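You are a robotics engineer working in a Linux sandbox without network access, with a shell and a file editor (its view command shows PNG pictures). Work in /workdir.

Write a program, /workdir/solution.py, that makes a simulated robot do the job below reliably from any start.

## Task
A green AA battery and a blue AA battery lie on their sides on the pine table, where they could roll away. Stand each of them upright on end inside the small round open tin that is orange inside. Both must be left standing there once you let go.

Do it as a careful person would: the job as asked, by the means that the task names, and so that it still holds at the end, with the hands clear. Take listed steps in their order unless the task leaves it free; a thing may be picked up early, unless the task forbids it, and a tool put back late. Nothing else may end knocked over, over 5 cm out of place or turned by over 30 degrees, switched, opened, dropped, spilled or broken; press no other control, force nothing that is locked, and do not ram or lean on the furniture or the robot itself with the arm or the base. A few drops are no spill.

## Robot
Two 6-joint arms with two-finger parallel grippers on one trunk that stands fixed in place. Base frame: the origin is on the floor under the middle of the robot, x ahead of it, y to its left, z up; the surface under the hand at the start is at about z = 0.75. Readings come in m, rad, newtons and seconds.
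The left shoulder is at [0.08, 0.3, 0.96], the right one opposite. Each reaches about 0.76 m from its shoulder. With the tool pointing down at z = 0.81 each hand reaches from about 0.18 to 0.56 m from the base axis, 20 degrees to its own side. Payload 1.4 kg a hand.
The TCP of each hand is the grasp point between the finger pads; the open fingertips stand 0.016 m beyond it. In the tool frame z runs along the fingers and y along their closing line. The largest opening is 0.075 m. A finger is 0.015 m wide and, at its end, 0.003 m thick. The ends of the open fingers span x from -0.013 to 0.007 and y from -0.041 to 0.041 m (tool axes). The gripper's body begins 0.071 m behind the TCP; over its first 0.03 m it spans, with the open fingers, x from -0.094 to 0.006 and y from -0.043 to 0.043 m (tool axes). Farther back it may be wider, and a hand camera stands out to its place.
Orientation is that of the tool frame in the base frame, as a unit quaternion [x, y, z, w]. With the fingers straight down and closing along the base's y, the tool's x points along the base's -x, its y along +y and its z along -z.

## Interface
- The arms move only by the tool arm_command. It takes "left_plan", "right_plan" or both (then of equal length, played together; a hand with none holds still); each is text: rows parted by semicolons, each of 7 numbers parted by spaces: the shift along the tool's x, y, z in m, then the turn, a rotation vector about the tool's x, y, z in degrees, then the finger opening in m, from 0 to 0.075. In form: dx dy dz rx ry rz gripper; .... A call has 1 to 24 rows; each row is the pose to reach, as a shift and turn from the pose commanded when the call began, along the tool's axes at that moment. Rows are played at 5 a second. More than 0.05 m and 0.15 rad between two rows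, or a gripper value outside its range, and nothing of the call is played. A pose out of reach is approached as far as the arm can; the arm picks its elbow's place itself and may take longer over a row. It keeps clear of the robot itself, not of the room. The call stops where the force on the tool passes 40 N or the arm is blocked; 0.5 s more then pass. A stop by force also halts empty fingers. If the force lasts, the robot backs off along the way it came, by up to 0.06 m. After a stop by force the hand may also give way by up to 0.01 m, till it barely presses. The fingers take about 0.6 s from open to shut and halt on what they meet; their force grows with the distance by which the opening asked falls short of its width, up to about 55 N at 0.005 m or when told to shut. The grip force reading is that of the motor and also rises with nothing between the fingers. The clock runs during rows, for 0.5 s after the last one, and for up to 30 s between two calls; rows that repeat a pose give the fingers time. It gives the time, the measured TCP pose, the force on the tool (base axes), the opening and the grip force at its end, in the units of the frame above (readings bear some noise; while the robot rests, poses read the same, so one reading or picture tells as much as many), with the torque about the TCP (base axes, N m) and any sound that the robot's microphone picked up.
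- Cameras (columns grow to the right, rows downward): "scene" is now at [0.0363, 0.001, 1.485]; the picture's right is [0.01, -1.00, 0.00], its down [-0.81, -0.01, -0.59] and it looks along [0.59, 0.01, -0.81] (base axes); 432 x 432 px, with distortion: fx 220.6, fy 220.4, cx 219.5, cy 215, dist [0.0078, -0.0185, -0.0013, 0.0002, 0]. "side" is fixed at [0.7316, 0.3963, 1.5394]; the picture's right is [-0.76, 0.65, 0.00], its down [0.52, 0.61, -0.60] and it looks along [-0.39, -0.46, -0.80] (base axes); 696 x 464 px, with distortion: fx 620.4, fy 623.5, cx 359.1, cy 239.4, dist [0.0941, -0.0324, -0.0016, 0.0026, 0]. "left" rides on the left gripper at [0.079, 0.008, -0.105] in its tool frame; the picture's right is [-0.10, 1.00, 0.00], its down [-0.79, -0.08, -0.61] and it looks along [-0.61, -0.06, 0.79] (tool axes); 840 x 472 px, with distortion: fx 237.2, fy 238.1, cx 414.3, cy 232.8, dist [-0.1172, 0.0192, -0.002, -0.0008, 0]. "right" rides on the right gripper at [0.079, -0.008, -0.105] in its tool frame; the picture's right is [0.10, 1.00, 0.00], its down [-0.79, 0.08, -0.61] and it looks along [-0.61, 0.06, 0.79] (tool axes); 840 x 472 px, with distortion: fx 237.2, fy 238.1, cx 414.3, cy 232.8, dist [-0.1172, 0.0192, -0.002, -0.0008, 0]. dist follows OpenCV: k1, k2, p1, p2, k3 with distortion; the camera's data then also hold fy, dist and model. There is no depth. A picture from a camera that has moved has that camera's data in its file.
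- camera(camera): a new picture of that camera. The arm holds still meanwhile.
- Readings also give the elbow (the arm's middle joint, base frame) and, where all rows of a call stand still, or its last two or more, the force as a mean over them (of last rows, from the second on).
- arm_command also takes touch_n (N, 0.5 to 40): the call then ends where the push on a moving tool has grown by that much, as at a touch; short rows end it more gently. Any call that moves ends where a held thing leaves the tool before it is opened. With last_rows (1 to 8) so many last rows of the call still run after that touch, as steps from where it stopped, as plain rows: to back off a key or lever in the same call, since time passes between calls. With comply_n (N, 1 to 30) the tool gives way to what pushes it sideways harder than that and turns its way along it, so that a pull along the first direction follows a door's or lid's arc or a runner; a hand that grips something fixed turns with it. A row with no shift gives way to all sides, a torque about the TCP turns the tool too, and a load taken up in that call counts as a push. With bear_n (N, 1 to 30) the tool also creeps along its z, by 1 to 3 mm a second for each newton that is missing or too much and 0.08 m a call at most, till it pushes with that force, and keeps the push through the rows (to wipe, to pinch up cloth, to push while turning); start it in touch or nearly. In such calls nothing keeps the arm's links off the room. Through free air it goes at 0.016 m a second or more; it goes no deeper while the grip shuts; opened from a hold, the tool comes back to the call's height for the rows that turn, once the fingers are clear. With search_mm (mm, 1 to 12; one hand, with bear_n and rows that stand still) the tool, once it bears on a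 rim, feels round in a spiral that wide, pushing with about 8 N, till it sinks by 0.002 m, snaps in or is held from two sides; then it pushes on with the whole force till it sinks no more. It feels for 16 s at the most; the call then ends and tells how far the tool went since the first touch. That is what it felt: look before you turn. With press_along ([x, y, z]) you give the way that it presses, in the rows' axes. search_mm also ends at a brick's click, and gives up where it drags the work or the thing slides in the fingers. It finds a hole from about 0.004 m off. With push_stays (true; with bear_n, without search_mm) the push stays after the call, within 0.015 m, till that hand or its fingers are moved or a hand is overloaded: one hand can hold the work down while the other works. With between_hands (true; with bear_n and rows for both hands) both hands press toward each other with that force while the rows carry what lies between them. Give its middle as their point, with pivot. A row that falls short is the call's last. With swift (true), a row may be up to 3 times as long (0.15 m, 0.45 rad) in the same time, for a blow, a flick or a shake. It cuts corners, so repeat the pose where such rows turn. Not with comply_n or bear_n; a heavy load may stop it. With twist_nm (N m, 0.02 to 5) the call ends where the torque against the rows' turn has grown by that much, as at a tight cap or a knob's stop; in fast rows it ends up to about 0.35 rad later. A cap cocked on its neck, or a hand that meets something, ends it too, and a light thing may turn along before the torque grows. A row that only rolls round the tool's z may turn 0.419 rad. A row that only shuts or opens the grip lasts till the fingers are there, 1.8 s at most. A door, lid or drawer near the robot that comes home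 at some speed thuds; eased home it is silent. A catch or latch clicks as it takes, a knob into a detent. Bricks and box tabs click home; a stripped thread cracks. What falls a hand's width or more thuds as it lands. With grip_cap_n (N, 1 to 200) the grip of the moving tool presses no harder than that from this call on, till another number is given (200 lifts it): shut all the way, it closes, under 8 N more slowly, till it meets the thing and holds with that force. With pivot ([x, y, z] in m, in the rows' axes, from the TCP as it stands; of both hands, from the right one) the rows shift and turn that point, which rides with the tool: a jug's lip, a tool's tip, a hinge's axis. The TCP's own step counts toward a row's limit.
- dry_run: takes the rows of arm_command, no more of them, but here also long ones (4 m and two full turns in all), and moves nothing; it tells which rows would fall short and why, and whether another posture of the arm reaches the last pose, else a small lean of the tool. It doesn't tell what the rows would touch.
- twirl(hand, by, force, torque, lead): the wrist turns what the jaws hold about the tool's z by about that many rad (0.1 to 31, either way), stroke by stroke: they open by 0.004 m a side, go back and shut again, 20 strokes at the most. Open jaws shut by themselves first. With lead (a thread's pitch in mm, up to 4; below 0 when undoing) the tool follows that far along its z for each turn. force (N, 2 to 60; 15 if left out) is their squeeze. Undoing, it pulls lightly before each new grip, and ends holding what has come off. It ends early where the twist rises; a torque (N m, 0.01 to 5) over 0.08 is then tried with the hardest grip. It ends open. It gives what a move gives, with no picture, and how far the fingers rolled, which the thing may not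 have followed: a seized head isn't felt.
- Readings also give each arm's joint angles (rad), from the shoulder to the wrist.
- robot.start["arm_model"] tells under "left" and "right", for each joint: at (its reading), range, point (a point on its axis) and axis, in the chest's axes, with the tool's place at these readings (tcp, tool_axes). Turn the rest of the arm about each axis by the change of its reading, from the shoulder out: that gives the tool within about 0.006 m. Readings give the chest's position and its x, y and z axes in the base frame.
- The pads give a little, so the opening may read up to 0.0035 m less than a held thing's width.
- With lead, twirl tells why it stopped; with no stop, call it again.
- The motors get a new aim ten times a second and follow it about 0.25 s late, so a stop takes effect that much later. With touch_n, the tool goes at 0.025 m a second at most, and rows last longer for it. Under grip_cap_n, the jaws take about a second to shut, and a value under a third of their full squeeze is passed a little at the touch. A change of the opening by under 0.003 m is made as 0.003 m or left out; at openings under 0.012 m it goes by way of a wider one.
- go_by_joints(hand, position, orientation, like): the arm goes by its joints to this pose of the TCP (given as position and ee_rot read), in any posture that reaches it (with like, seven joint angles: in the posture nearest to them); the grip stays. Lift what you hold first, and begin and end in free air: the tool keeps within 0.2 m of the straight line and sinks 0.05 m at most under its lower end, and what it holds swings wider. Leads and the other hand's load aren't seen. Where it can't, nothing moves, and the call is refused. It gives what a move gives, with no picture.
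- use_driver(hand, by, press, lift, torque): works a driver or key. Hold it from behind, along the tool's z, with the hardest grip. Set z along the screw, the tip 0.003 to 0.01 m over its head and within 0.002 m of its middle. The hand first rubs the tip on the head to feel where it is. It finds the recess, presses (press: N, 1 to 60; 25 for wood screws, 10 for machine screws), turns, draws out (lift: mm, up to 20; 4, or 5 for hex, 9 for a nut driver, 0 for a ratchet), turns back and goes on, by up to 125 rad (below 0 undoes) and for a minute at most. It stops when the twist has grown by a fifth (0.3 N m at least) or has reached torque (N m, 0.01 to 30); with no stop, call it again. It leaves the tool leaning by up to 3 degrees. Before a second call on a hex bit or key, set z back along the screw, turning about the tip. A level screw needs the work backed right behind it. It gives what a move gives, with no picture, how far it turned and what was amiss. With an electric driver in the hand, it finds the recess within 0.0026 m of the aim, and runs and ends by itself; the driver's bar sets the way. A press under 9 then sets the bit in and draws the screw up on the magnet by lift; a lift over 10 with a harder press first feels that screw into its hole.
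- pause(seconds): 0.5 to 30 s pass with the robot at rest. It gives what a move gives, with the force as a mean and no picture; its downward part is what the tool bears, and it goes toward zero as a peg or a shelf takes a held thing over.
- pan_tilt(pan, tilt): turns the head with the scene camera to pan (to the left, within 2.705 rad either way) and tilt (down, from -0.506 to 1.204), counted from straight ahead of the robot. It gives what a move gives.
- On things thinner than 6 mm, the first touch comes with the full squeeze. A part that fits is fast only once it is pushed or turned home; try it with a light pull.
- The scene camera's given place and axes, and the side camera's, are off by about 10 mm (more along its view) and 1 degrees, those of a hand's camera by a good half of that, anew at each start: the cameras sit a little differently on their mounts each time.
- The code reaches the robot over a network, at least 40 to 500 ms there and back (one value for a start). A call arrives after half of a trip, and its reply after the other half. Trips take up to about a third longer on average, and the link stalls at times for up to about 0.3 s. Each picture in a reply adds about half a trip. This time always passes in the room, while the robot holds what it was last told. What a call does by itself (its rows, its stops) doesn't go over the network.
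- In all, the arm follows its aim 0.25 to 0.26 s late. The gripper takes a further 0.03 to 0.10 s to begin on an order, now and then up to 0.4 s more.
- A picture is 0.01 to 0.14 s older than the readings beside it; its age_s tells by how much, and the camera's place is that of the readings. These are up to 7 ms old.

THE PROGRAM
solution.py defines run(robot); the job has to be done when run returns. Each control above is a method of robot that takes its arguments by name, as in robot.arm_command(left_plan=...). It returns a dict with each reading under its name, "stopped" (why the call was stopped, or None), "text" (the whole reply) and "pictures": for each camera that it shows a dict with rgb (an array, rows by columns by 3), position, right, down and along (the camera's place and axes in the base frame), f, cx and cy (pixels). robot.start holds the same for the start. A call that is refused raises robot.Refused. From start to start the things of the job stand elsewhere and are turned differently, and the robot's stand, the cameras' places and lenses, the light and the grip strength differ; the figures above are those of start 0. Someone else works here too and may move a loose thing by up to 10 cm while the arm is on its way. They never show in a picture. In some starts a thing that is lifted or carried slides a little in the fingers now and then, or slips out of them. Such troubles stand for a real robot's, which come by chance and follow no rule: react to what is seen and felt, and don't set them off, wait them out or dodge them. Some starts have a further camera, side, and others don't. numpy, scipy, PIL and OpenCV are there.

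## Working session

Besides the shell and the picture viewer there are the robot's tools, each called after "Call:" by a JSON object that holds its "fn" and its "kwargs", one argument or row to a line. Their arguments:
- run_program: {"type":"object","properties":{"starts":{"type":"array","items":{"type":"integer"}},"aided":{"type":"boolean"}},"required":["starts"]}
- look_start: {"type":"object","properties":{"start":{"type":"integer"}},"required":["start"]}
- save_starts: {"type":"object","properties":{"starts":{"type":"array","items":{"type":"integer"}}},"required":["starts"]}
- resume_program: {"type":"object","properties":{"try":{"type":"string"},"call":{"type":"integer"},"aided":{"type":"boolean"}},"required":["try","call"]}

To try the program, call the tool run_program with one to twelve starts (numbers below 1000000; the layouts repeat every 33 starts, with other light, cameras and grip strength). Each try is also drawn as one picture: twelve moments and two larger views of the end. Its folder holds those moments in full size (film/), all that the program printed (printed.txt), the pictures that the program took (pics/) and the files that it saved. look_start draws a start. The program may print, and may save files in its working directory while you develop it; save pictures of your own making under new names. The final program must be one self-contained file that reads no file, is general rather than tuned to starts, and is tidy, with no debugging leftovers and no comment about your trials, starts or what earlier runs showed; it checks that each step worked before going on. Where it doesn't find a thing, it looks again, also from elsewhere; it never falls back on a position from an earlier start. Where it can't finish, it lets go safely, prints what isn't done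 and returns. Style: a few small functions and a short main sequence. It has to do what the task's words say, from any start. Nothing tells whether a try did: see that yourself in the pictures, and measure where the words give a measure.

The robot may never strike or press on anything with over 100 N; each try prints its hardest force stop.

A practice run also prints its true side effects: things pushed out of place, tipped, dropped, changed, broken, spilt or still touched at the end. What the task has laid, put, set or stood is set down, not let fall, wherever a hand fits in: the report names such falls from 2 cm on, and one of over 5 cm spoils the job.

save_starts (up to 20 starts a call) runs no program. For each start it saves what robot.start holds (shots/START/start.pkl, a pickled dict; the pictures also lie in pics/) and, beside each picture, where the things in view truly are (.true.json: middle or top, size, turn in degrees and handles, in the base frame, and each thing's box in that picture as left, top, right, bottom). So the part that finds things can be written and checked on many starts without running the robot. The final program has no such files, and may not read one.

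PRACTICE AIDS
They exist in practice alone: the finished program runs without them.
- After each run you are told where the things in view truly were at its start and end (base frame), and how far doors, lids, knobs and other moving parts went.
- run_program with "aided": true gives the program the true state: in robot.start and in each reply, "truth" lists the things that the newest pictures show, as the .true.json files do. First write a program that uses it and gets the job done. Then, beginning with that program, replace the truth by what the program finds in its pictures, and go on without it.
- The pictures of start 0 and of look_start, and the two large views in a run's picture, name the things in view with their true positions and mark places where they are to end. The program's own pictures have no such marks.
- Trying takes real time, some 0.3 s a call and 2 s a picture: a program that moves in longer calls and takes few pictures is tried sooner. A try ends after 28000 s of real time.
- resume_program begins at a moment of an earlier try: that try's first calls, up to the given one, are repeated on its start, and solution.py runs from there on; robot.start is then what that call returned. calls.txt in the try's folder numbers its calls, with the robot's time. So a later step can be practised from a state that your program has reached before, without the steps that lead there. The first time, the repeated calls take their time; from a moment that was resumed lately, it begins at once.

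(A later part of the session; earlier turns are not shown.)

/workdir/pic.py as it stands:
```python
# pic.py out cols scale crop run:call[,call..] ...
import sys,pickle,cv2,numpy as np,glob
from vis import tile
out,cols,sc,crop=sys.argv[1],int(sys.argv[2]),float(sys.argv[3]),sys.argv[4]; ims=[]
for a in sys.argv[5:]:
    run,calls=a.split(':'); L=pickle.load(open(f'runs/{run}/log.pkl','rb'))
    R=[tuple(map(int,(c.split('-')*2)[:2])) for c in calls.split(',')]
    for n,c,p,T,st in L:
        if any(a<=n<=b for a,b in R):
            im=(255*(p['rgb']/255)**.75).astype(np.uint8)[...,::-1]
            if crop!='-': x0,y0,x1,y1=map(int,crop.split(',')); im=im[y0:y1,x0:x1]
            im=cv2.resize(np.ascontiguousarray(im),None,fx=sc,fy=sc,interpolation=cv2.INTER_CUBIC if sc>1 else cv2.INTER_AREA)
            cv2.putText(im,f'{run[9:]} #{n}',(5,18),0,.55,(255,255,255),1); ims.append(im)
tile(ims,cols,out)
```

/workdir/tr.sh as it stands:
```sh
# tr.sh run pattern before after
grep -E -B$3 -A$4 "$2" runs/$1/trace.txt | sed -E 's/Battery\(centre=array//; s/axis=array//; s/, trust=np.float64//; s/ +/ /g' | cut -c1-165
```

```bash
cd /workdir && sh tr.sh 012_start8 'plan|seen|PRINT|held|over|down' 0 0 | grep -v '^--' | head -80; cat runs/012_start8/printed.txt
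```

```text
plan left (-15, 0, -1) ([0.51 , 0.33 , 0.7571]), ([-0.3227, 0.9465, 0. ]), trust=0.3)
seen ([0.5794, 0.3103, 0.7571]), ([-0.9123, -0.4094, 0. ])(0.8780931526777688))
seen ([0.5781, 0.3116, 0.7571]), ([-0.9021, -0.4315, 0. ])(0.3628805362313353))
seen ([0.5817, 0.3123, 0.7595]), ([ 0.9022, 0.4313, -0. ])(0.36088866086818705))
plan left (-15, 0, 1) ([0.54 , 0.36 , 0.7571]), ([-0.3768, 0.9263, 0. ]), trust=0.3)
seen ([0.5791, 0.3109, 0.7571]), ([-0.9021, -0.4315, 0. ])(0.023416824204574915))
plan left (-15, 0, -1) ([0.57 , 0.36 , 0.7571]), ([-0.3701, 0.929 , 0. ]), trust=0.3)
seen ([0.5793, 0.3109, 0.7571]), ([-0.8975, -0.441 , 0. ])(0.18750188091302428))
seen ([0.5868, 0.3126, 0.7571]), ([0.9027, 0.4303, 0. ])(0.3563989468914221))
plan left (-15, 0, 1) ([0.54 , 0.36 , 0.7571]), ([-0.3768, 0.9263, 0. ]), trust=0.3)
seen ([0.5786, 0.3103, 0.7571]), ([-0.9003, -0.4353, 0. ])(0.07901883197073434))
plan left (-15, 0, -1) ([0.57 , 0.36 , 0.7571]), ([-0.3701, 0.929 , 0. ]), trust=0.3)
seen ([0.5805, 0.3107, 0.7571]), ([-0.9002, -0.4356, -0. ])(0.30414056601793077))
seen ([0.5795, 0.3086, 0.7571]), ([-0.8966, -0.4428, 0. ])(0.0962314232341781))
seen ([0.5693, 0.3049, 0.773 ]), ([0.8939, 0.4483, 0. ])(0.19839521580272068))
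PRINT Setback: the green battery does not stay put
plan left (-15, 0, -1) ([0.51 , 0.33 , 0.7571]), ([-0.3227, 0.9465, 0. ]), trust=0.3)
seen ([0.5781, 0.3104, 0.7571]), ([-0.9117, -0.4108, -0. ])(0.9065380020898548))
seen ([0.5778, 0.3118, 0.7571]), ([-0.8981, -0.4399, -0. ])(0.3605094600034783))
seen ([0.5817, 0.3129, 0.7595]), ([0.8907, 0.4546, 0. ])(0.4198906516532871))
plan left (-15, 0, 1) ([0.54 , 0.36 , 0.7571]), ([-0.3768, 0.9263, 0. ]), trust=0.3)
seen ([0.5864, 0.3146, 0.7571]), ([ 0.8962, 0.4437, -0. ])(0.14844685406919145))
seen ([0.579 , 0.3085, 0.7571]), ([-0.8985, -0.4389, -0. ])(0.01489178180655401))
plan left (-15, 0, -1) ([0.57 , 0.36 , 0.7571]), ([-0.3701, 0.929 , 0. ]), trust=0.3)
seen ([0.5795, 0.3112, 0.7571]), ([-0.8993, -0.4373, 0. ])(0.06024612437244447))
seen ([0.5868, 0.3123, 0.7571]), ([0.9026, 0.4305, 0. ])(0.2794560583846115))
plan left (-15, 0, 1) ([0.54 , 0.36 , 0.7571]), ([-0.3768, 0.9263, 0. ]), trust=0.3)
seen ([0.5787, 0.3104, 0.7571]), ([-0.8983, -0.4395, -0. ])(0.21256073137448922))
plan left (-15, 0, -1) ([0.57 , 0.36 , 0.7571]), ([-0.3701, 0.929 , 0. ]), trust=0.3)
seen ([0.5802, 0.3105, 0.7571]), ([-0.9001, -0.4356, 0. ])(0.21451928957715022))
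seen ([0.586 , 0.3126, 0.7571]), ([ 0.8945, 0.447 , -0. ])(0.2575432808392543))
PRINT Setback: the green battery does not stay put
plan left (-15, 0, -1) ([0.51 , 0.33 , 0.7571]), ([-0.3227, 0.9465, 0. ]), trust=0.3)
seen ([0.5782, 0.3112, 0.7571]), ([-0.901 , -0.4338, -0. ])(0.8772656302509413))
seen ([0.5789, 0.3117, 0.7571]), ([-0.9033, -0.4289, -0. ])(0.4567124561056666))
seen ([0.5813, 0.3127, 0.7596]), ([0.8992, 0.4375, 0. ])(0.19305358701937325))
plan left (-15, 0, 1) ([0.54 , 0.36 , 0.7571]), ([-0.3768, 0.9263, 0. ]), trust=0.3)
seen ([0.5796, 0.311 , 0.7571]), ([-0.8993, -0.4374, 0. ])(0.09025801955257365))
plan left (-15, 0, -1) ([0.57 , 0.36 , 0.7571]), ([-0.3701, 0.929 , 0. ]), trust=0.3)
seen ([0.5799, 0.3102, 0.7571]), ([-0.9022, -0.4313, -0. ])(0.17229504467601892))
seen ([0.587 , 0.3122, 0.7571]), ([0.8986, 0.4387, 0. ])(0.27372207302559914))
plan left (-15, 0, 1) ([0.54 , 0.36 , 0.7571]), ([-0.3768, 0.9263, 0. ]), trust=0.3)
seen ([0.5787, 0.3105, 0.7571]), ([-0.8969, -0.4423, 0. ])(0.2699150210065623))
plan left (-15, 0, -1) ([0.57 , 0.36 , 0.7571]), ([-0.3701, 0.929 , 0. ]), trust=0.3)
seen ([0.5804, 0.3115, 0.7571]), ([-0.8974, -0.4412, -0. ])(0.51212641490368))
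seen ([0.5792, 0.3083, 0.7571]), ([-0.9004, -0.435 , -0. ])(0.3603828064757555))
seen ([0.5649, 0.3033, 0.7701]), ([-0.9077, -0.4196, 0. ])(0.5776277071096363))
seen ([0.5814, 0.3117, 0.7609]), ([-0.9149, -0.4038, -0. ])(0.9455390157974737))
PRINT Setback: the fingers missed the green battery
plan left (-15, 10, -1) ([0.51 , 0.3 , 0.7571]), ([-0.259 , 0.9659, 0. ]), trust=0.3)
seen ([0.5925, 0.2817, 0.7571]), ([-0.9229, -0.3851, -0. ])(0.966892570611389))
seen ([0.5931, 0.2841, 0.7571]), ([-0.901 , -0.4339, -0. ])(0.6337326971499394))
seen ([0.5864, 0.2828, 0.7634]), ([-0.8993, -0.4374, 0. ])(0.21277824908568843))
seen ([0.5929, 0.284 , 0.7641]), ([0.901 , 0.4339, 0. ])(0.247782981916629))
plan left (-28, 0, 1) ([0.48 , 0.33 , 0.7571]), ([0.4368, 0.8996, 0. ]), trust=0.3)
seen ([0.6012, 0.2911, 0.7571]), ([ 0.9052, 0.4249, -0. ])(0.09849233867925195))
seen ([0.5932, 0.2881, 0.7571]), ([-0.9139, -0.4058, -0. ])(0.36029598449985756))
plan left (-28, 0, -1) ([0.54 , 0.33 , 0.7571]), ([-0.3188, 0.9478, 0. ]), trust=0.3)
seen ([0.593 , 0.2897, 0.7571]), ([-0.906 , -0.4234, 0. ])(0.6474062549421862))
seen ([0.5943, 0.2887, 0.7571]), ([-0.9147, -0.4041, 0. ])(1.1716529913395788))
seen None
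PRINT Setback: the green battery is not where it was
plan left (-15, 10, -1) ([0.51 , 0.3 , 0.7571]), ([-0.259 , 0.9659, 0. ]), trust=0.3)
seen ([0.592 , 0.2875, 0.7571]), ([-0.9126, -0.4087, -0. ])(1.0234856622387833))
seen ([0.5922, 0.2895, 0.7571]), ([-0.9053, -0.4247, 0. ])(0.8002446397685383))
seen ([0.5839, 0.2876, 0.7633]), ([-0.9091, -0.4165, 0. ])(0.38144329310126857))
seen ([0.5889, 0.2895, 0.7641]), ([ 0.9033, 0.4291, -0. ])(0.07894828444851587))
plan left (-15, 0, 1) ([0.54 , 0.36 , 0.7571]), ([-0.3768, 0.9263, 0. ]), trust=0.3)
seen ([0.5912, 0.2859, 0.7571]), ([-0.9031, -0.4295, 0. ])(0.42487738978240086))
plan left (-15, 0, -1) ([0.54 , 0.33 , 0.7571]), ([-0.3188, 0.9478, 0. ]), trust=0.3)
seen ([0.5922, 0.2861, 0.7571]), ([-0.9046, -0.4262, 0. ])(0.8945178734272861))
seen ([0.5902, 0.2863, 0.7571]), ([-0.9009, -0.4341, -0. ])(0.6759992978933694))
seen ([0.5865, 0.2864, 0.7597]), ([-0.8872, -0.4613, 0. ])(0.4106768111007266))
plan left (25, 0, 1) None
seen ([0.541 , 0.3354, 0.7571]), ([-0.3132, 0.9497, -0. ])(0.8112896726881629))
seen ([0.5404, 0.3346, 0.7571]), ([-0.3046, 0.9525, 0. ])(1.4103398693911808))
seen ([0.5397, 0.3348, 0.7665]), ([-0.2991, 0.9542, 0. ])(1.9983995007709254))
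held -0.0275 0.0039 0.0002 0.0104
over [-2.0626 -1.1685 0.0223] 0.0735 [0.0411 0.01 0.0001]
held -0.0265 0.0046 0.0002 0.0092
Setback: the green battery does not stay put
Setback: the green battery does not stay put
Setback: the fingers missed the green battery
Setback: the green battery is not where it was
Setback: the green battery is not in view
Setback: the green battery is not in view
standing: []
```

View /workdir/start0/pics/000_side.png

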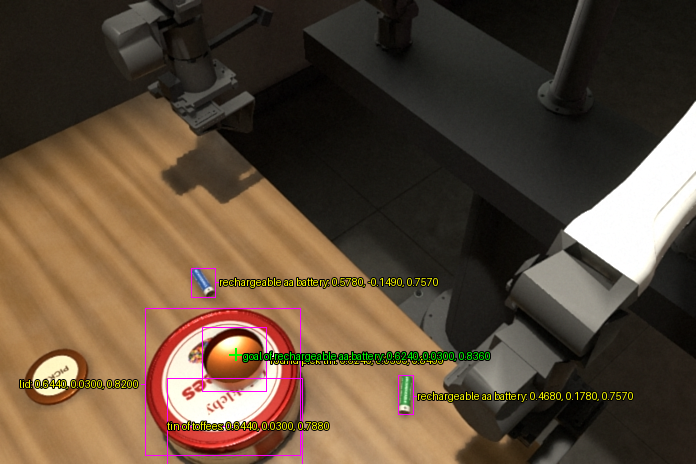

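```bash
cd /workdir && grep -E 'pic left|seen|white|plan' runs/012_start8/trace.txt | head -40 | cut -c1-170; python pic.py v/a.png 3 2 290,130,560,380 012_start8:1-40
```

```text
white 0.16452932 0.0356
plan left (-15, 0, -1) Battery(centre=array([0.51  , 0.33  , 0.7571]), axis=array([-0.3227,  0.9465,  0.    ]), trust=0.3)
  #11 pic left [[0.574, 0.313, 0.757] y-156.0 t0] [[0.473, -0.067, 0.757] y-158.0 t0]
white -0.7138512 0.0446
seen Battery(centre=array([0.5794, 0.3103, 0.7571]), axis=array([-0.9123, -0.4094,  0.    ]), trust=np.float64(0.8780931526777688))
  #13 pic left [[0.574, 0.313, 0.757] y-156.0 t0] [[0.473, -0.067, 0.757] y-158.0 t0]
white 0.51495194 0.0454
seen Battery(centre=array([0.5781, 0.3116, 0.7571]), axis=array([-0.9021, -0.4315,  0.    ]), trust=np.float64(0.3628805362313353))
  #22 pic left [[0.574, 0.313, 0.757] y-156.0 t0] [[0.473, -0.067, 0.757] y-158.0 t0]
white 0.7237692 0.0451
seen Battery(centre=array([0.5817, 0.3123, 0.7595]), axis=array([ 0.9022,  0.4313, -0.    ]), trust=np.float64(0.36088866086818705))
plan left (-15, 0, 1) Battery(centre=array([0.54  , 0.36  , 0.7571]), axis=array([-0.3768,  0.9263,  0.    ]), trust=0.3)
  #26 pic left [[0.574, 0.313, 0.757] y-156.0 t0] [[0.473, -0.067, 0.757] y-158.0 t0]
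white -0.38430548 0.0445
seen Battery(centre=array([0.5791, 0.3109, 0.7571]), axis=array([-0.9021, -0.4315,  0.    ]), trust=np.float64(0.023416824204574915))
plan left (-15, 0, -1) Battery(centre=array([0.57  , 0.36  , 0.7571]), axis=array([-0.3701,  0.929 ,  0.    ]), trust=0.3)
  #30 pic left [[0.574, 0.313, 0.757] y-156.0 t0] [[0.473, -0.067, 0.757] y-158.0 t0]
white -0.16408634 0.0444
seen Battery(centre=array([0.5793, 0.3109, 0.7571]), axis=array([-0.8975, -0.441 ,  0.    ]), trust=np.float64(0.18750188091302428))
  #32 pic left [[0.574, 0.313, 0.757] y-156.0 t0] [[0.473, -0.067, 0.757] y-158.0 t0]
white 0.5438876 0.046
seen Battery(centre=array([0.5868, 0.3126, 0.7571]), axis=array([0.9027, 0.4303, 0.    ]), trust=np.float64(0.3563989468914221))
plan left (-15, 0, 1) Battery(centre=array([0.54  , 0.36  , 0.7571]), axis=array([-0.3768,  0.9263,  0.    ]), trust=0.3)
  #36 pic left [[0.574, 0.313, 0.757] y-156.0 t0] [[0.473, -0.067, 0.757] y-158.0 t0]
white -0.43541217 0.044
seen Battery(centre=array([0.5786, 0.3103, 0.7571]), axis=array([-0.9003, -0.4353,  0.    ]), trust=np.float64(0.07901883197073434))
plan left (-15, 0, -1) Battery(centre=array([0.57  , 0.36  , 0.7571]), axis=array([-0.3701,  0.929 ,  0.    ]), trust=0.3)
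  #40 pic left [[0.574, 0.313, 0.757] y-156.0 t0] [[0.473, -0.067, 0.757] y-158.0 t0]
white -0.22512174 0.0453
seen Battery(centre=array([0.5805, 0.3107, 0.7571]), axis=array([-0.9002, -0.4356, -0.    ]), trust=np.float64(0.30414056601793077))
  #42 pic left [[0.574, 0.313, 0.757] y-156.0 t0] [[0.473, -0.067, 0.757] y-158.0 t0]
white 0.20789933 0.0451
seen Battery(centre=array([0.5795, 0.3086, 0.7571]), axis=array([-0.8966, -0.4428,  0.    ]), trust=np.float64(0.0962314232341781))
  #47 pic left [[0.574, 0.313, 0.757] y-156.0 t0] [[0.473, -0.067, 0.757] y-158.0 t0]
white 0.2946248 0.0387
seen Battery(centre=array([0.5693, 0.3049, 0.773 ]), axis=array([0.8939, 0.4483, 0.    ]), trust=np.float64(0.19839521580272068))
white 0.16433764 0.0356
plan left (-15, 0, -1) Battery(centre=array([0.51  , 0.33  , 0.7571]), axis=array([-0.3227,  0.9465,  0.    ]), trust=0.3)
  #58 pic left [[0.574, 0.313, 0.757] y-156.0 t0] [[0.473, -0.067, 0.757] y-158.0 t0]
white -0.742502 0.0441
```

View /workdir/v/a.png

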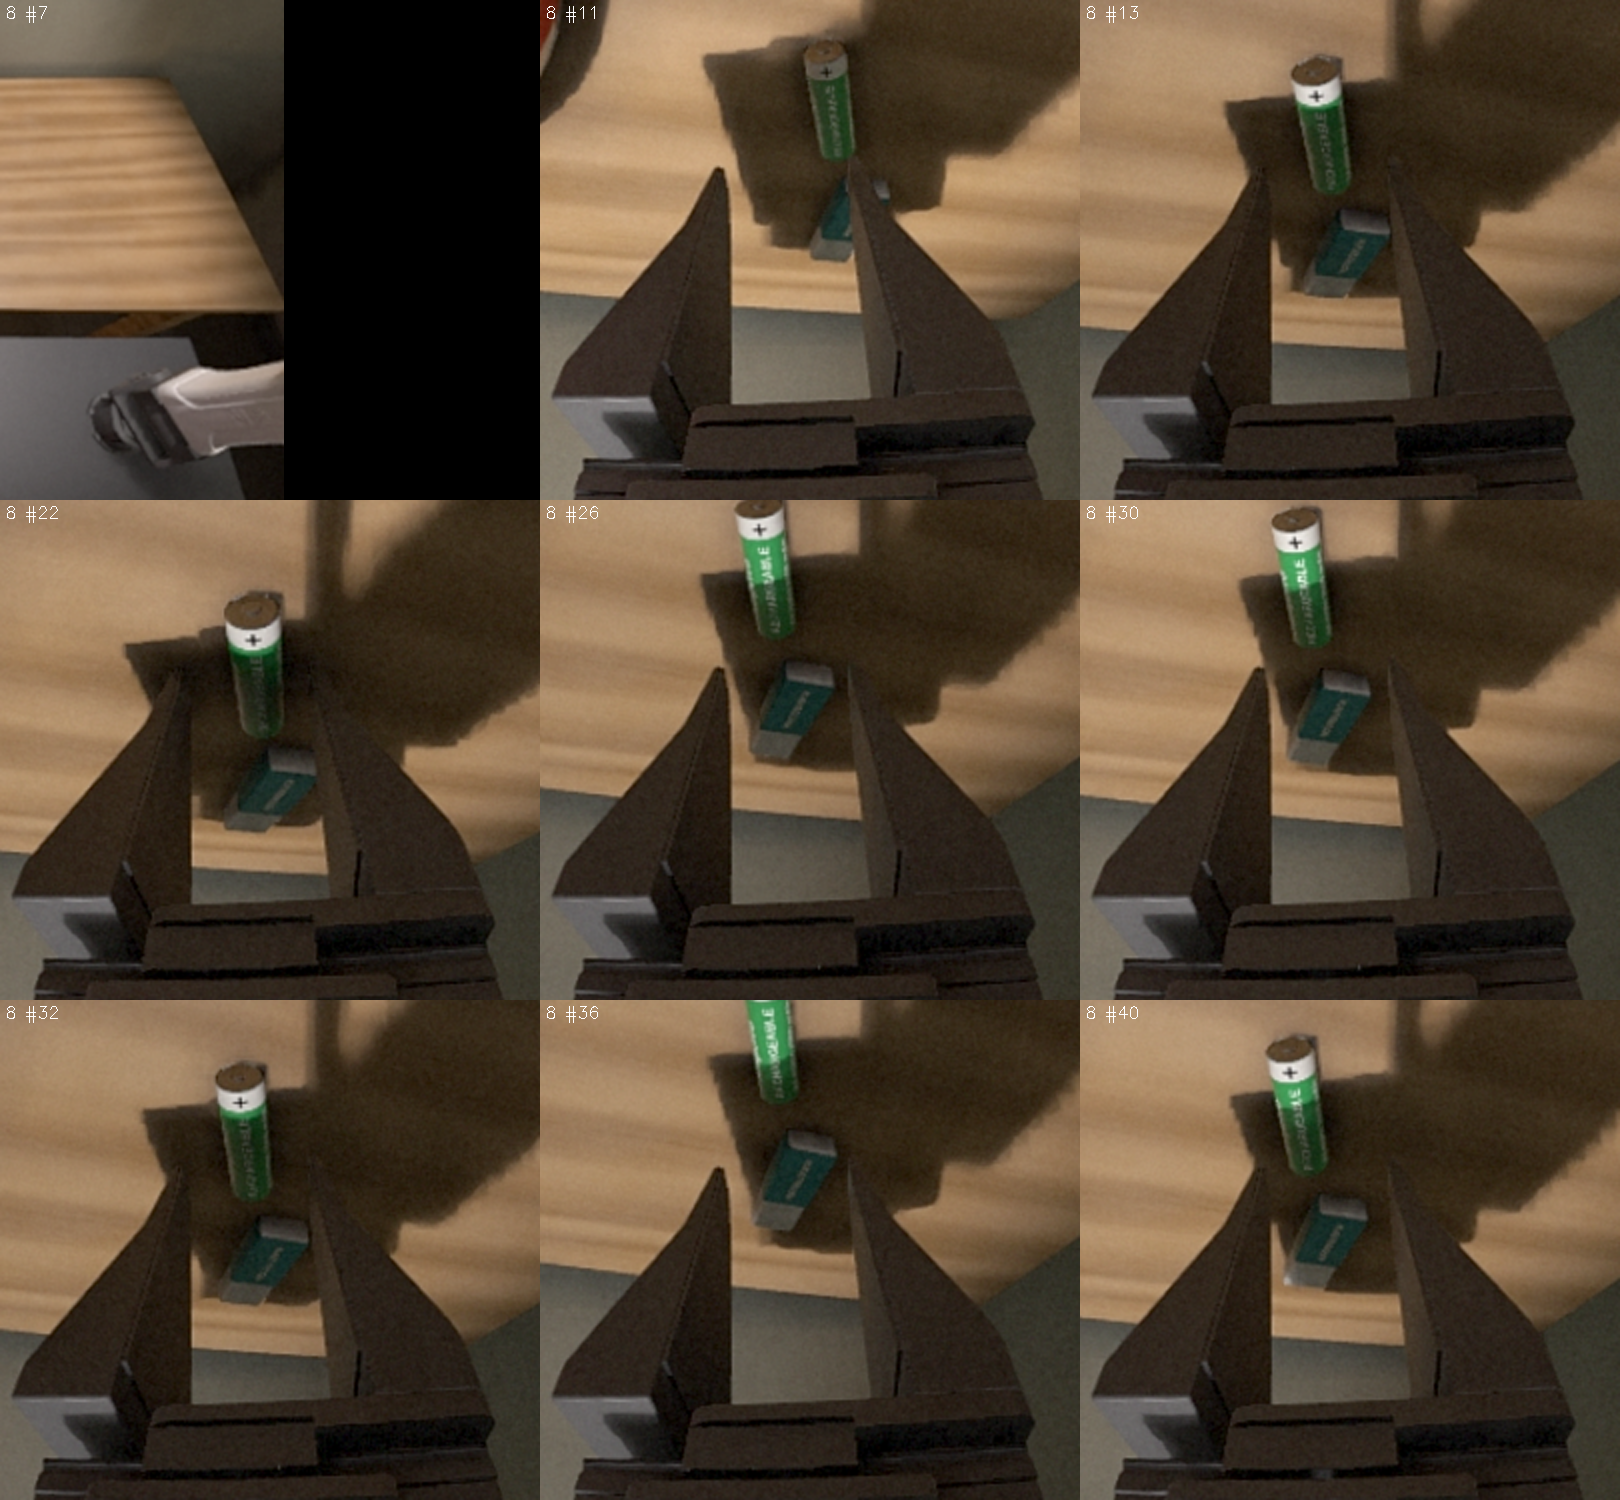

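```bash
cd /workdir && for s in 3 6 11 12; do echo == $s; grep -B2 -E 'seen None' runs/012_start$s/trace.txt | grep pic | cut -c1-120; done; cat vis.py
```

```text
== 3
  #16 pic left [[0.504, 0.288, 0.757] y4.0 t107] [[0.537, -0.246, 0.757] y-153.0 t0]
  #113 pic right [[0.553, -0.017, 0.858] y-93.0 t90] [[0.537, -0.246, 0.757] y-153.0 t0]
  #139 pic right [[0.553, -0.017, 0.858] y-93.0 t90] [[0.537, -0.246, 0.757] y-153.0 t0]
  #157 pic right [[0.553, -0.017, 0.858] y-93.0 t90] [[0.537, -0.246, 0.757] y-153.0 t0]
  #182 pic right [[0.553, -0.017, 0.858] y-93.0 t90] [[0.537, -0.246, 0.757] y-153.0 t0]
== 6
  #56 pic right [[0.528, -0.155, 0.858] y132.0 t90] [[0.555, -0.299, 0.757] y-129.0 t0]
  #77 pic right [[0.528, -0.155, 0.858] y-122.0 t90] [[0.555, -0.299, 0.757] y-129.0 t0]
  #103 pic right [[0.528, -0.155, 0.858] y-176.0 t90] [[0.555, -0.299, 0.757] y-129.0 t0]
  #114 pic right [[0.528, -0.155, 0.858] y129.0 t90] [[0.555, -0.299, 0.757] y-129.0 t0]
  #126 pic right [[0.528, -0.155, 0.858] y129.0 t90] [[0.555, -0.299, 0.757] y-129.0 t0]
  #145 pic right [[0.528, -0.155, 0.858] y-163.0 t90] [[0.555, -0.299, 0.757] y-129.0 t0]
== 11
  #30 pic left [[0.591, 0.172, 0.757] y113.0 t0] [[0.525, -0.197, 0.757] y-142.0 t0]
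  #77 pic left [[0.591, 0.172, 0.757] y113.0 t0] [[0.525, -0.197, 0.757] y-142.0 t0]
  #106 pic left [[0.591, 0.172, 0.757] y113.0 t0] [[0.525, -0.197, 0.757] y-142.0 t0]
  #135 pic left [[0.591, 0.172, 0.757] y113.0 t0] [[0.525, -0.197, 0.757] y-142.0 t0]
  #163 pic left [[0.591, 0.172, 0.757] y113.0 t0] [[0.525, -0.197, 0.757] y-142.0 t0]
  #192 pic left [[0.591, 0.172, 0.757] y113.0 t0] [[0.525, -0.197, 0.757] y-142.0 t0]
== 12
  #23 pic left [[0.342, 0.175, 0.757] y157.0 t0] [[0.596, -0.156, 0.757] y-128.0 t0]
  #44 pic left [[0.342, 0.175, 0.757] y157.0 t0] [[0.596, -0.156, 0.757] y-128.0 t0]
  #65 pic left [[0.342, 0.175, 0.757] y157.0 t0] [[0.596, -0.156, 0.757] y-128.0 t0]
  #86 pic left [[0.342, 0.175, 0.757] y157.0 t0] [[0.596, -0.156, 0.757] y-128.0 t0]
  #107 pic left [[0.342, 0.175, 0.757] y157.0 t0] [[0.596, -0.156, 0.757] y-128.0 t0]
  #128 pic left [[0.342, 0.175, 0.757] y157.0 t0] [[0.596, -0.156, 0.757] y-128.0 t0]
  #149 pic left [[0.342, 0.175, 0.757] y157.0 t0] [[0.596, -0.156, 0.757] y-128.0 t0]
import numpy as np, cv2, pickle
from scipy.spatial.transform import Rotation as Rot
from scipy.optimize import least_squares
from scipy.ndimage import map_coordinates
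class View:
    def __init__(s,pic):
        s.rgb=pic['rgb']; s.p=np.array(pic['position'],float); s.R=np.column_stack([pic['right'],pic['down'],pic['along']])
        s.K=np.array([[pic['f'],0,pic['cx']],[0,pic.get('fy',pic['f']),pic['cy']],[0,0,1]]); s.dist=np.array(pic.get('dist',np.zeros(5)),float)
    def pixc(s,P): return cv2.projectPoints(np.ascontiguousarray(np.reshape(P,(-1,3)),float),np.zeros(3),np.zeros(3),s.K,s.dist)[0][:,0]
    def pix(s,P): return s.pixc((np.reshape(P,(-1,3))-s.p)@s.R)
    def rays(s,uv):
        xy=cv2.undistortPointsIter(np.reshape(uv,(-1,1,2)).astype(float),s.K,s.dist,None,None,(3,60,1e-4))[:,0]
        return np.c_[xy,np.ones(len(xy))]@s.R.T
    def on_plane(s,uv,z):
        d=s.rays(uv); return s.p+d*((z-s.p[2])/d[:,2:])
def circle(c,r,n=90):
    a=np.linspace(0,2*np.pi,n,endpoint=False); return c+r*np.c_[np.cos(a),np.sin(a),0*a]
def draw(v,curves,box=None,sc=3):
    allp=np.vstack(curves)
    if box is None: box=[*np.maximum(allp.min(0)-25,0).astype(int),*(allp.max(0)+25).astype(int)]
    x0,y0,x1,y1=box; im=cv2.resize(np.ascontiguousarray(v.rgb[y0:y1,x0:x1,::-1]),None,fx=sc,fy=sc,interpolation=cv2.INTER_CUBIC)
    for c,col in zip(curves,[(255,255,0),(255,0,255),(0,255,0),(0,255,255),(255,128,0)]*3):
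        for p in c: cv2.circle(im,tuple(((p-[x0,y0]+.5)*sc).astype(int)),1,col,-1)
    return im
def tile(ims,cols,out):
    h=max(i.shape[0] for i in ims); w=max(i.shape[1] for i in ims)
    ims=[cv2.copyMakeBorder(i,0,h-i.shape[0],0,w-i.shape[1],0) for i in ims]
    while len(ims)%cols: ims.append(np.zeros_like(ims[0]))
    cv2.imwrite(out,np.vstack([np.hstack(ims[i:i+cols]) for i in range(0,len(ims),cols)]))
def pics(run):
    return [(c,p,r) for tag,r in pickle.load(open(run+'/log.pkl','rb')) for c,p in r.get('pictures',{}).items()]
```

```bash
cd /workdir && python pic.py v/a.png 4 1.6 300,130,550,350 012_start3:107-113 012_start6:50-56,103,114 012_start11:10-30 012_start12:10-23
```

```text
(no output)
```

View /workdir/v/a.png

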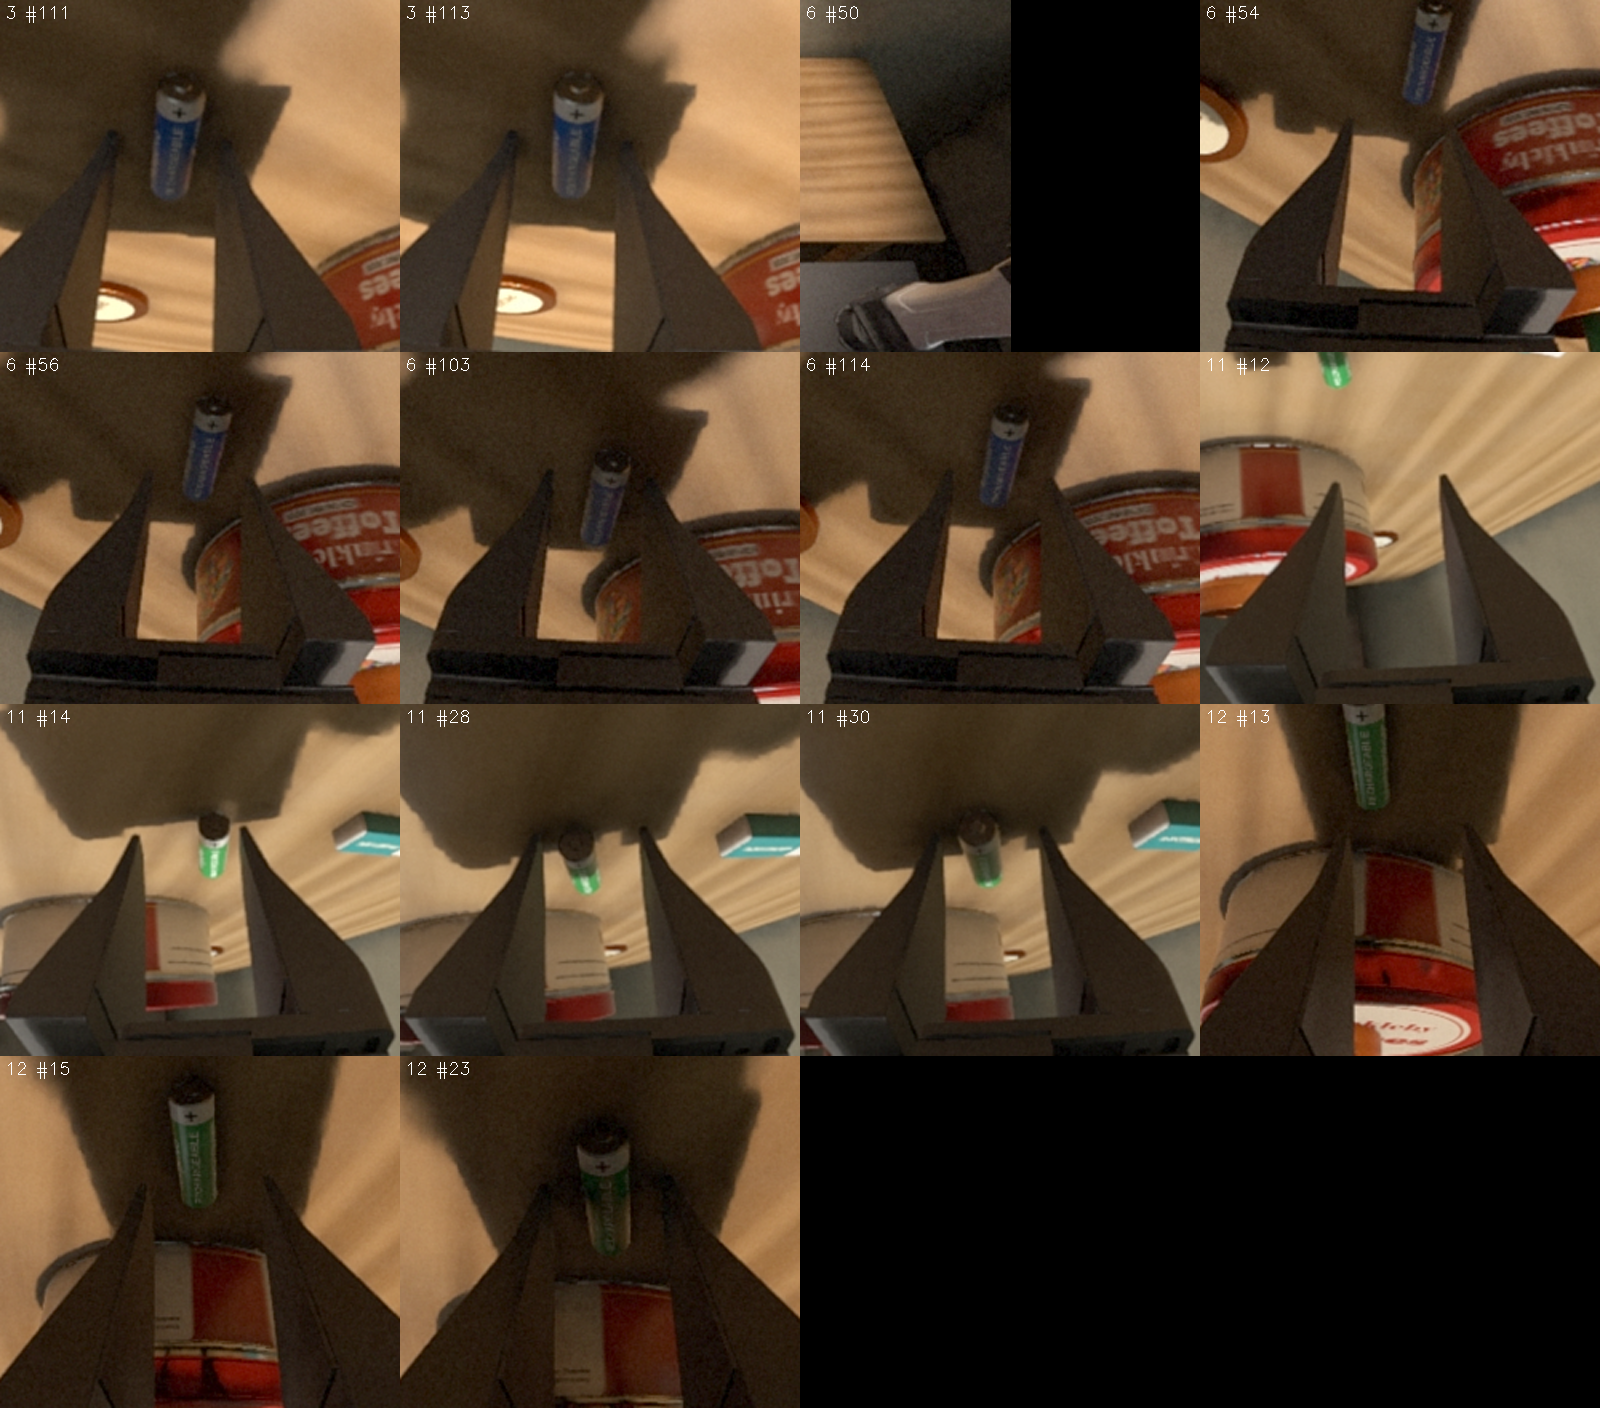

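```bash
cd /workdir && python t_hov.py '011_*' '012_*'; for s in 8 9 4; do echo == $s; grep -E '^mount' runs/012_start$s/trace.txt | head -8; grep -B1 -E '^held' runs/012_start$s/trace.txt | grep -v '^--' | cut -c1-130 | head -8; done
```

```text
011_start0 l g (20, 0) [ 2. -2. -7.] 2 err [-7.1  0.5 -0.2] ptp [0.1 0.2 0.2] foot,across [-34.4  -0.1]
011_start0 r b (25, 0) [ 3. -1. -0.] 1 err [-5.4 -1.1  0.8] ptp [0. 0. 0.] foot,across [-41.  -0.]
011_start0 r g (25, 0) [ 3. -1. -0.] 1 err [-5.8  0.1 12.8] ptp [0. 0. 0.] foot,across [-51.3  12.5]
011_start1 l g (20, 0) [ 8. -4. -6.] 2 err [-8.5 -1.8 -1.4] ptp [0.3 1.2 0.4] foot,across [-27.3   2. ]
011_start1 r b (25, 0) [ 3. -5. -7.] 3 err [-6.9  1.2  1.1] ptp [1.4 1.7 0.7] foot,across [-31.7  -1.4]
011_start1 r g (25, 0) [ 3. -5. -7.] 1 err [-4.6  0.9  5.5] ptp [0. 0. 0.] foot,across [-36.1  11.8]
011_start2 l g (25, 0) [3. 1. 2.] 3 err [-6.9 -0.7  0.5] ptp [0.9 0.2 1. ] foot,across [-35.5   1. ]
011_start2 r b (25, 0) [-3. -5. -0.] 3 err [-8.8 -0.2  1.3] ptp [1.5 0.5 0.8] foot,across [-33.1  -0.9]
011_start3 l g (25, 0) [ 2.  4. -0.] 3 err [-9.6  0.1  0. ] ptp [2.5 2.7 0.6] foot,across [-31.2   1.7]
011_start3 r b (25, 0) [3. 5. 7.] 1 err [-5.   2.3 -1.1] ptp [0. 0. 0.] foot,across [-32.3   1.1]
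012_start10 l g (25, -8) [-0. -2. -3.] 5 err [-6.4  0.3  1.5] ptp [7.1 1.2 2.3] foot,across [-35.6  -0.3]
012_start10 r b (25, 0) [-3.  1.  1.] 3 err [-8.3  0.3  0.9] ptp [1.5 0.7 1.8] foot,across [-35.   -0.9]
012_start13 l g (20, 0) [-9. -4.  2.] 2 err [-9.  -0.6  0.5] ptp [1.4 1.  1. ] foot,across [-34.    0.8]
012_start13 r b (25, 0) [ 0.  0. -9.] 2 err [-6.4  0.2  2.2] ptp [0.5 0.1 0.5] foot,across [-41.3  -1.3]
012_start3 l g (20, 0) [ 2.  4. -0.] 3 err [-10.7  -1.1  -2.1] ptp [1.1 1.7 2.3] foot,across [-29.7   1.6]
012_start3 r b (25, 0) [3. 5. 7.] 1 err [-4.6  3.6 -0.4] ptp [0. 0. 0.] foot,across [-32.1  -0. ]
012_start3 r g (25, 0) [3. 5. 7.] 2 err [-4.9  1.  19.1] ptp [0.3 0.1 1.7] foot,across [-51.   10.3]
012_start4 r g (25, 0) [ 5. -2.  1.] 2 err [-6.1  1.   0.9] ptp [1.4 0.5 0.8] foot,across [-33.6  -0.6]
012_start4 r b (25, 0) [ 5. -2.  1.] 2 err [-6.7 -0.   0.7] ptp [0.1 1.1 0.6] foot,across [-34.8  -0.6]
012_start5 l g (25, 0) [2. 3. 2.] 3 err [-8.4  0.2  1.5] ptp [1.1 0.8 0.5] foot,across [-34.9   0.9]
012_start5 r b (25, 0) [ 0. -5. -2.] 3 err [-0.5 -0.4  0.6] ptp [0.8 1.2 0.3] foot,across [-32.1   0.4]
012_start6 l g (25, 0) [-4.  4. -4.] 3 err [-9.6  0.3  1.5] ptp [2.6 2.9 1.6] foot,across [-31.3   1.5]
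012_start8 l g (25, 0) [ 4.  1. -3.] 3 err [ 8.  -0.4 -4. ] ptp [1.1 1.  1.4] foot,across [-26.8  -0.1]
012_start9 l g (25, 0) [ 4.  5. -7.] 2 err [ 7.6 -1.8 -2.7] ptp [0.7 0.1 1.2] foot,across [-32.7   1.1]
[-5.6  0.1  1.6] [4.6 1.2 4.8]
== 8
mount [-0.0029 -0.0011  0.0024] 0.6719
mount [ 0.0077  0.0016 -0.0081] 0.9219
mount [-0.0058  0.0047  0.0041] 0.8125
mount [-0.0043 -0.0013  0.0043] 0.7031
mount [-0.0039 -0.0012  0.004 ] 0.5938
mount [-0.0041 -0.001   0.0041] 0.75
mount [-0.004  -0.0011  0.0037] 0.7188
mount [-0.0041 -0.0012  0.004 ] 0.6094
  #256 pic left [[0.502, 0.116, 0.927] y160.0 t77] [[0.473, -0.067, 0.757] y-158.0 t0]
held -0.0275 0.0039 0.0002 0.0104
  #258 pic left [[0.539, 0.122, 0.888] y158.0 t75] [[0.473, -0.067, 0.757] y-158.0 t0]
held -0.0265 0.0046 0.0002 0.0092
  #260 pic left [[0.543, 0.125, 0.892] y158.0 t75] [[0.473, -0.067, 0.757] y-158.0 t0]
held -0.0268 0.0044 -0.0001 0.0098
== 9
mount [-0.0044 -0.0048  0.0067] 0.9219
mount [-0.0025  0.0001 -0.0003] 0.9688
  #59 pic left [[0.498, 0.191, 0.919] y168.0 t119] [[0.557, -0.026, 0.757] y-95.0 t0]
held -0.0328 0.0011 0.0003 0.0117
  #61 pic left [[0.539, 0.167, 0.892] y164.0 t122] [[0.557, -0.026, 0.757] y-95.0 t0]
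held -0.0327 0.0012 0.0011 0.0112
== 4
mount [-0.0037 -0.006   0.0042] 0.9531
mount [-0.0046  0.0018 -0.0006] 0.8906
  #29 pic right [[0.457, -0.227, 0.907] y31.0 t86] [[0.274, -0.319, 0.757] y91.0 t0]
held -0.0337 0.013 -0.0007 0.0141
  #31 pic right [[0.481, -0.22, 0.899] y-168.0 t92] [[0.274, -0.319, 0.757] y91.0 t0]
held -0.0336 0.012 -0.0006 0.0138
  #73 pic right [[0.488, -0.219, 0.858] y-160.0 t90] [[0.429, -0.218, 0.906] y31.0 t86]
held -0.0347 0.0121 -0.0007 0.0143
  #75 pic right [[0.488, -0.219, 0.858] y-160.0 t90] [[0.452, -0.211, 0.899] y-172.0 t92]
held -0.0348 0.0102 -0.0006 0.014
```

```bash
cd /workdir && python pic.py v/a.png 4 2 320,120,520,330 012_start8:236-266 012_start9:36-70 012_start4:12-40; sh tr.sh 012_start9 '^held' 32 6 | head -60
```

```text
 #37 l t31.8 [0.3652 0.388 0.7656] lag [ 2.4 -1.7 6.5] [-0.3 -0.5 0.1] F[-1.8, -0.9, 3.0] w0.0199 
 #38 l t32.8 [0.3647 0.3867 0.7656] lag [ 1.9 -3. 6.5] [-0.6 -0.4 0.4] F[-0.9, 0.0, 4.3] w0.0378 
 #39 l t34.0 [0.3624 0.3855 0.8067] lag [-2.3 -1.2 -3.9] [-0.6 0.6 0.1] F[-0.5, 0.7, -1.9] w0.0381 
plan left (25, 0, 1) None
 #40 l t34.8 [0.3624 0.3854 0.8066] lag [-2.3 -1.3 -4. ] [-0.6 0.6 0.1] F[-0.5, -0.1, -0.3] w0.0381 
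travel left 0.0 0.025
 #41 l t35.8 [0.3669 0.3969 0.8109] lag [ 0.1 -1. 2.2] [-0.3 -0.6 -0.1] F[-7.1, -1.0, 1.1] w0.0381 
 #42 pic left [[0.359, 0.391, 0.757] y-15.0 t0] [[0.557, -0.026, 0.757] y-95.0 t0]
white -0.15968323 0.0424
seen ([0.3556, 0.3911, 0.7571]), ([ 0.9756, -0.2194, 0. ])(0.14029798095241797))
 #43 l t36.9 [0.3704 0.3893 0.7892] lag [-1.3 0.8 2.8] [ 0. -0.3 0. ] F[-6.9, 0.6, 2.1] w0.0381 
 #44 pic left [[0.359, 0.391, 0.757] y-15.0 t0] [[0.557, -0.026, 0.757] y-95.0 t0]
white 1.2551589 0.0428
seen ([0.3564, 0.3895, 0.7571]), ([ 0.9688, -0.2478, -0. ])(1.3953969514250326))
 #45 l t37.9 [0.3734 0.3862 0.778 ] lag [-0.4 1.6 3.1] [ 0. -0.1 0.4] F[-1.7, -0.1, 1.4] w0.0381 
 #46 l t38.6 [0.3735 0.3857 0.7744] lag [-0.3 1.1 3.5] [0. 0.1 0.3] F[-4.4, -0.5, 1.2] w0.0381 
 #47 l t39.4 [0.3739 0.3859 0.77 ] lag [0.1 1.3 3.1] [0. 0.1 0.3] F[-3.2, -0.3, 1.2] w0.0381 
 #48 l t40.2 [0.375 0.3854 0.7664] lag [1.2 0.8 3.5] [ 0.1 -0.3 0.2] F[-2.9, 0.6, 1.6] w0.0381 
 #49 l t41.0 [0.375 0.3854 0.7652] lag [1.2 0.8 6.3] [ 0.2 -0.3 0.2] F[-2.3, -1.3, 2.4] w0.0381 
 #50 l t41.8 [0.375 0.3853 0.765 ] lag [ 1.2 0.7 10.1] [ 0.2 -0.3 0.2] F[-1.2, 0.0, 4.3] w0.0381 
 #51 l t42.6 [0.375 0.3854 0.7653] lag [1.2 0.8 6.4] [ 0.1 -0.2 0.2] F[-2.1, -0.5, 3.1] w0.0381 
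 #52 pic left [[0.359, 0.391, 0.757] y-15.0 t0] [[0.557, -0.026, 0.757] y-95.0 t0]
white 0.6782243 0.042
seen ([0.3554, 0.3903, 0.7588]), ([ 0.9771, -0.2127, 0. ])(2.0727161703282695))
 #53 l t43.8 [0.375 0.3857 0.7653] lag [1.2 1.1 6.4] [ 0.2 -0.3 0.2] F[-1.3, -0.1, 2.7] w0.0129 
 #54 l t44.9 [0.3732 0.3854 0.8052] lag [-1.8 -0.3 -5.1] [0.1 0.8 0.2] F[-2.3, 0.5, -2.4] w0.0129 
travel left 1.0 0.0201
 #55 l t46.1 [0.3699 0.3851 0.9951] lag [3. 0.1 4.1] [-0.1 -1.4 0.8] F[-2.8, -0.6, 0.9] w0.0126 
 #56 l t47.2 [0.4521 0.3 0.9654] lag [ 1.5 1.3 -1.5] [ 0.5 0.5 -0.3] F[4.1, -0.1, 0.5] w0.0126 
 #57 l t48.3 [0.4741 0.1963 0.9972] lag [ 1.5 1.9 -2.8] [0.5 0.7 0.2] F[5.1, -3.2, 1.4] w0.0126 
 #58 l t49.2 [0.4723 0.1948 0.9457] lag [-0.3 0.4 1.6] [0.3 0.2 0.2] F[-0.4, -0.1, 1.2] w0.0126 
 #59 pic left [[0.498, 0.191, 0.919] y168.0 t119] [[0.557, -0.026, 0.757] y-95.0 t0]
held -0.0328 0.0011 0.0003 0.0117
tin [ 0.0064 -0.0198 0.0084 -0.0455 -0.0165 0.0046 -0.0004] 0.9107 0.76
over [-3.0274 -1.5892 0.0222] 0.0656 [ 0.0429 -0.025 0.0018]
 #60 l t50.8 [0.5124 0.1714 0.918 ] lag [-3.5 3.1 -2.3] [0.5 0.9 0.1] F[-3.1, 2.8, 3.4] w0.0126 
 #61 pic left [[0.539, 0.167, 0.892] y164.0 t122] [[0.557, -0.026, 0.757] y-95.0 t0]
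held -0.0327 0.0012 0.0011 0.0112
tin [-0.0005 0.0004 -0.0007 -0.0444 -0.0163 0.0042 0.0001] 0.8571 0.74
over [-0.1641 -0.6768 0.0274] 0.0369 [ 0.0028 -0.0026 0.0002]
 #62 l t52.9 [0.5206 0.1662 0.9016] lag [1.5 1.6 6. ] [ 0. -0.6 -0.3] F[-0.4, 0.5, 2.8] w0.0129 
 #63 l t53.7 [0.5204 0.1663 0.8964] lag [1.3 1.7 4.8] [ 0.1 -0.5 -0.2] F[1.2, 0.4, 1.1] w0.0129 
 #64 l t54.5 [0.5207 0.1661 0.892 ] lag [1.6 1.5 4.4] [-0.1 -0.6 -0.2] F[1.2, -0.2, 2.2] w0.0129 
 #65 l t55.2 [0.5215 0.1658 0.8896] lag [2.4 1.2 6. ] [-0. -0.8 -0.3] F[0.2, -0.1, 2.5] w0.0129 
```

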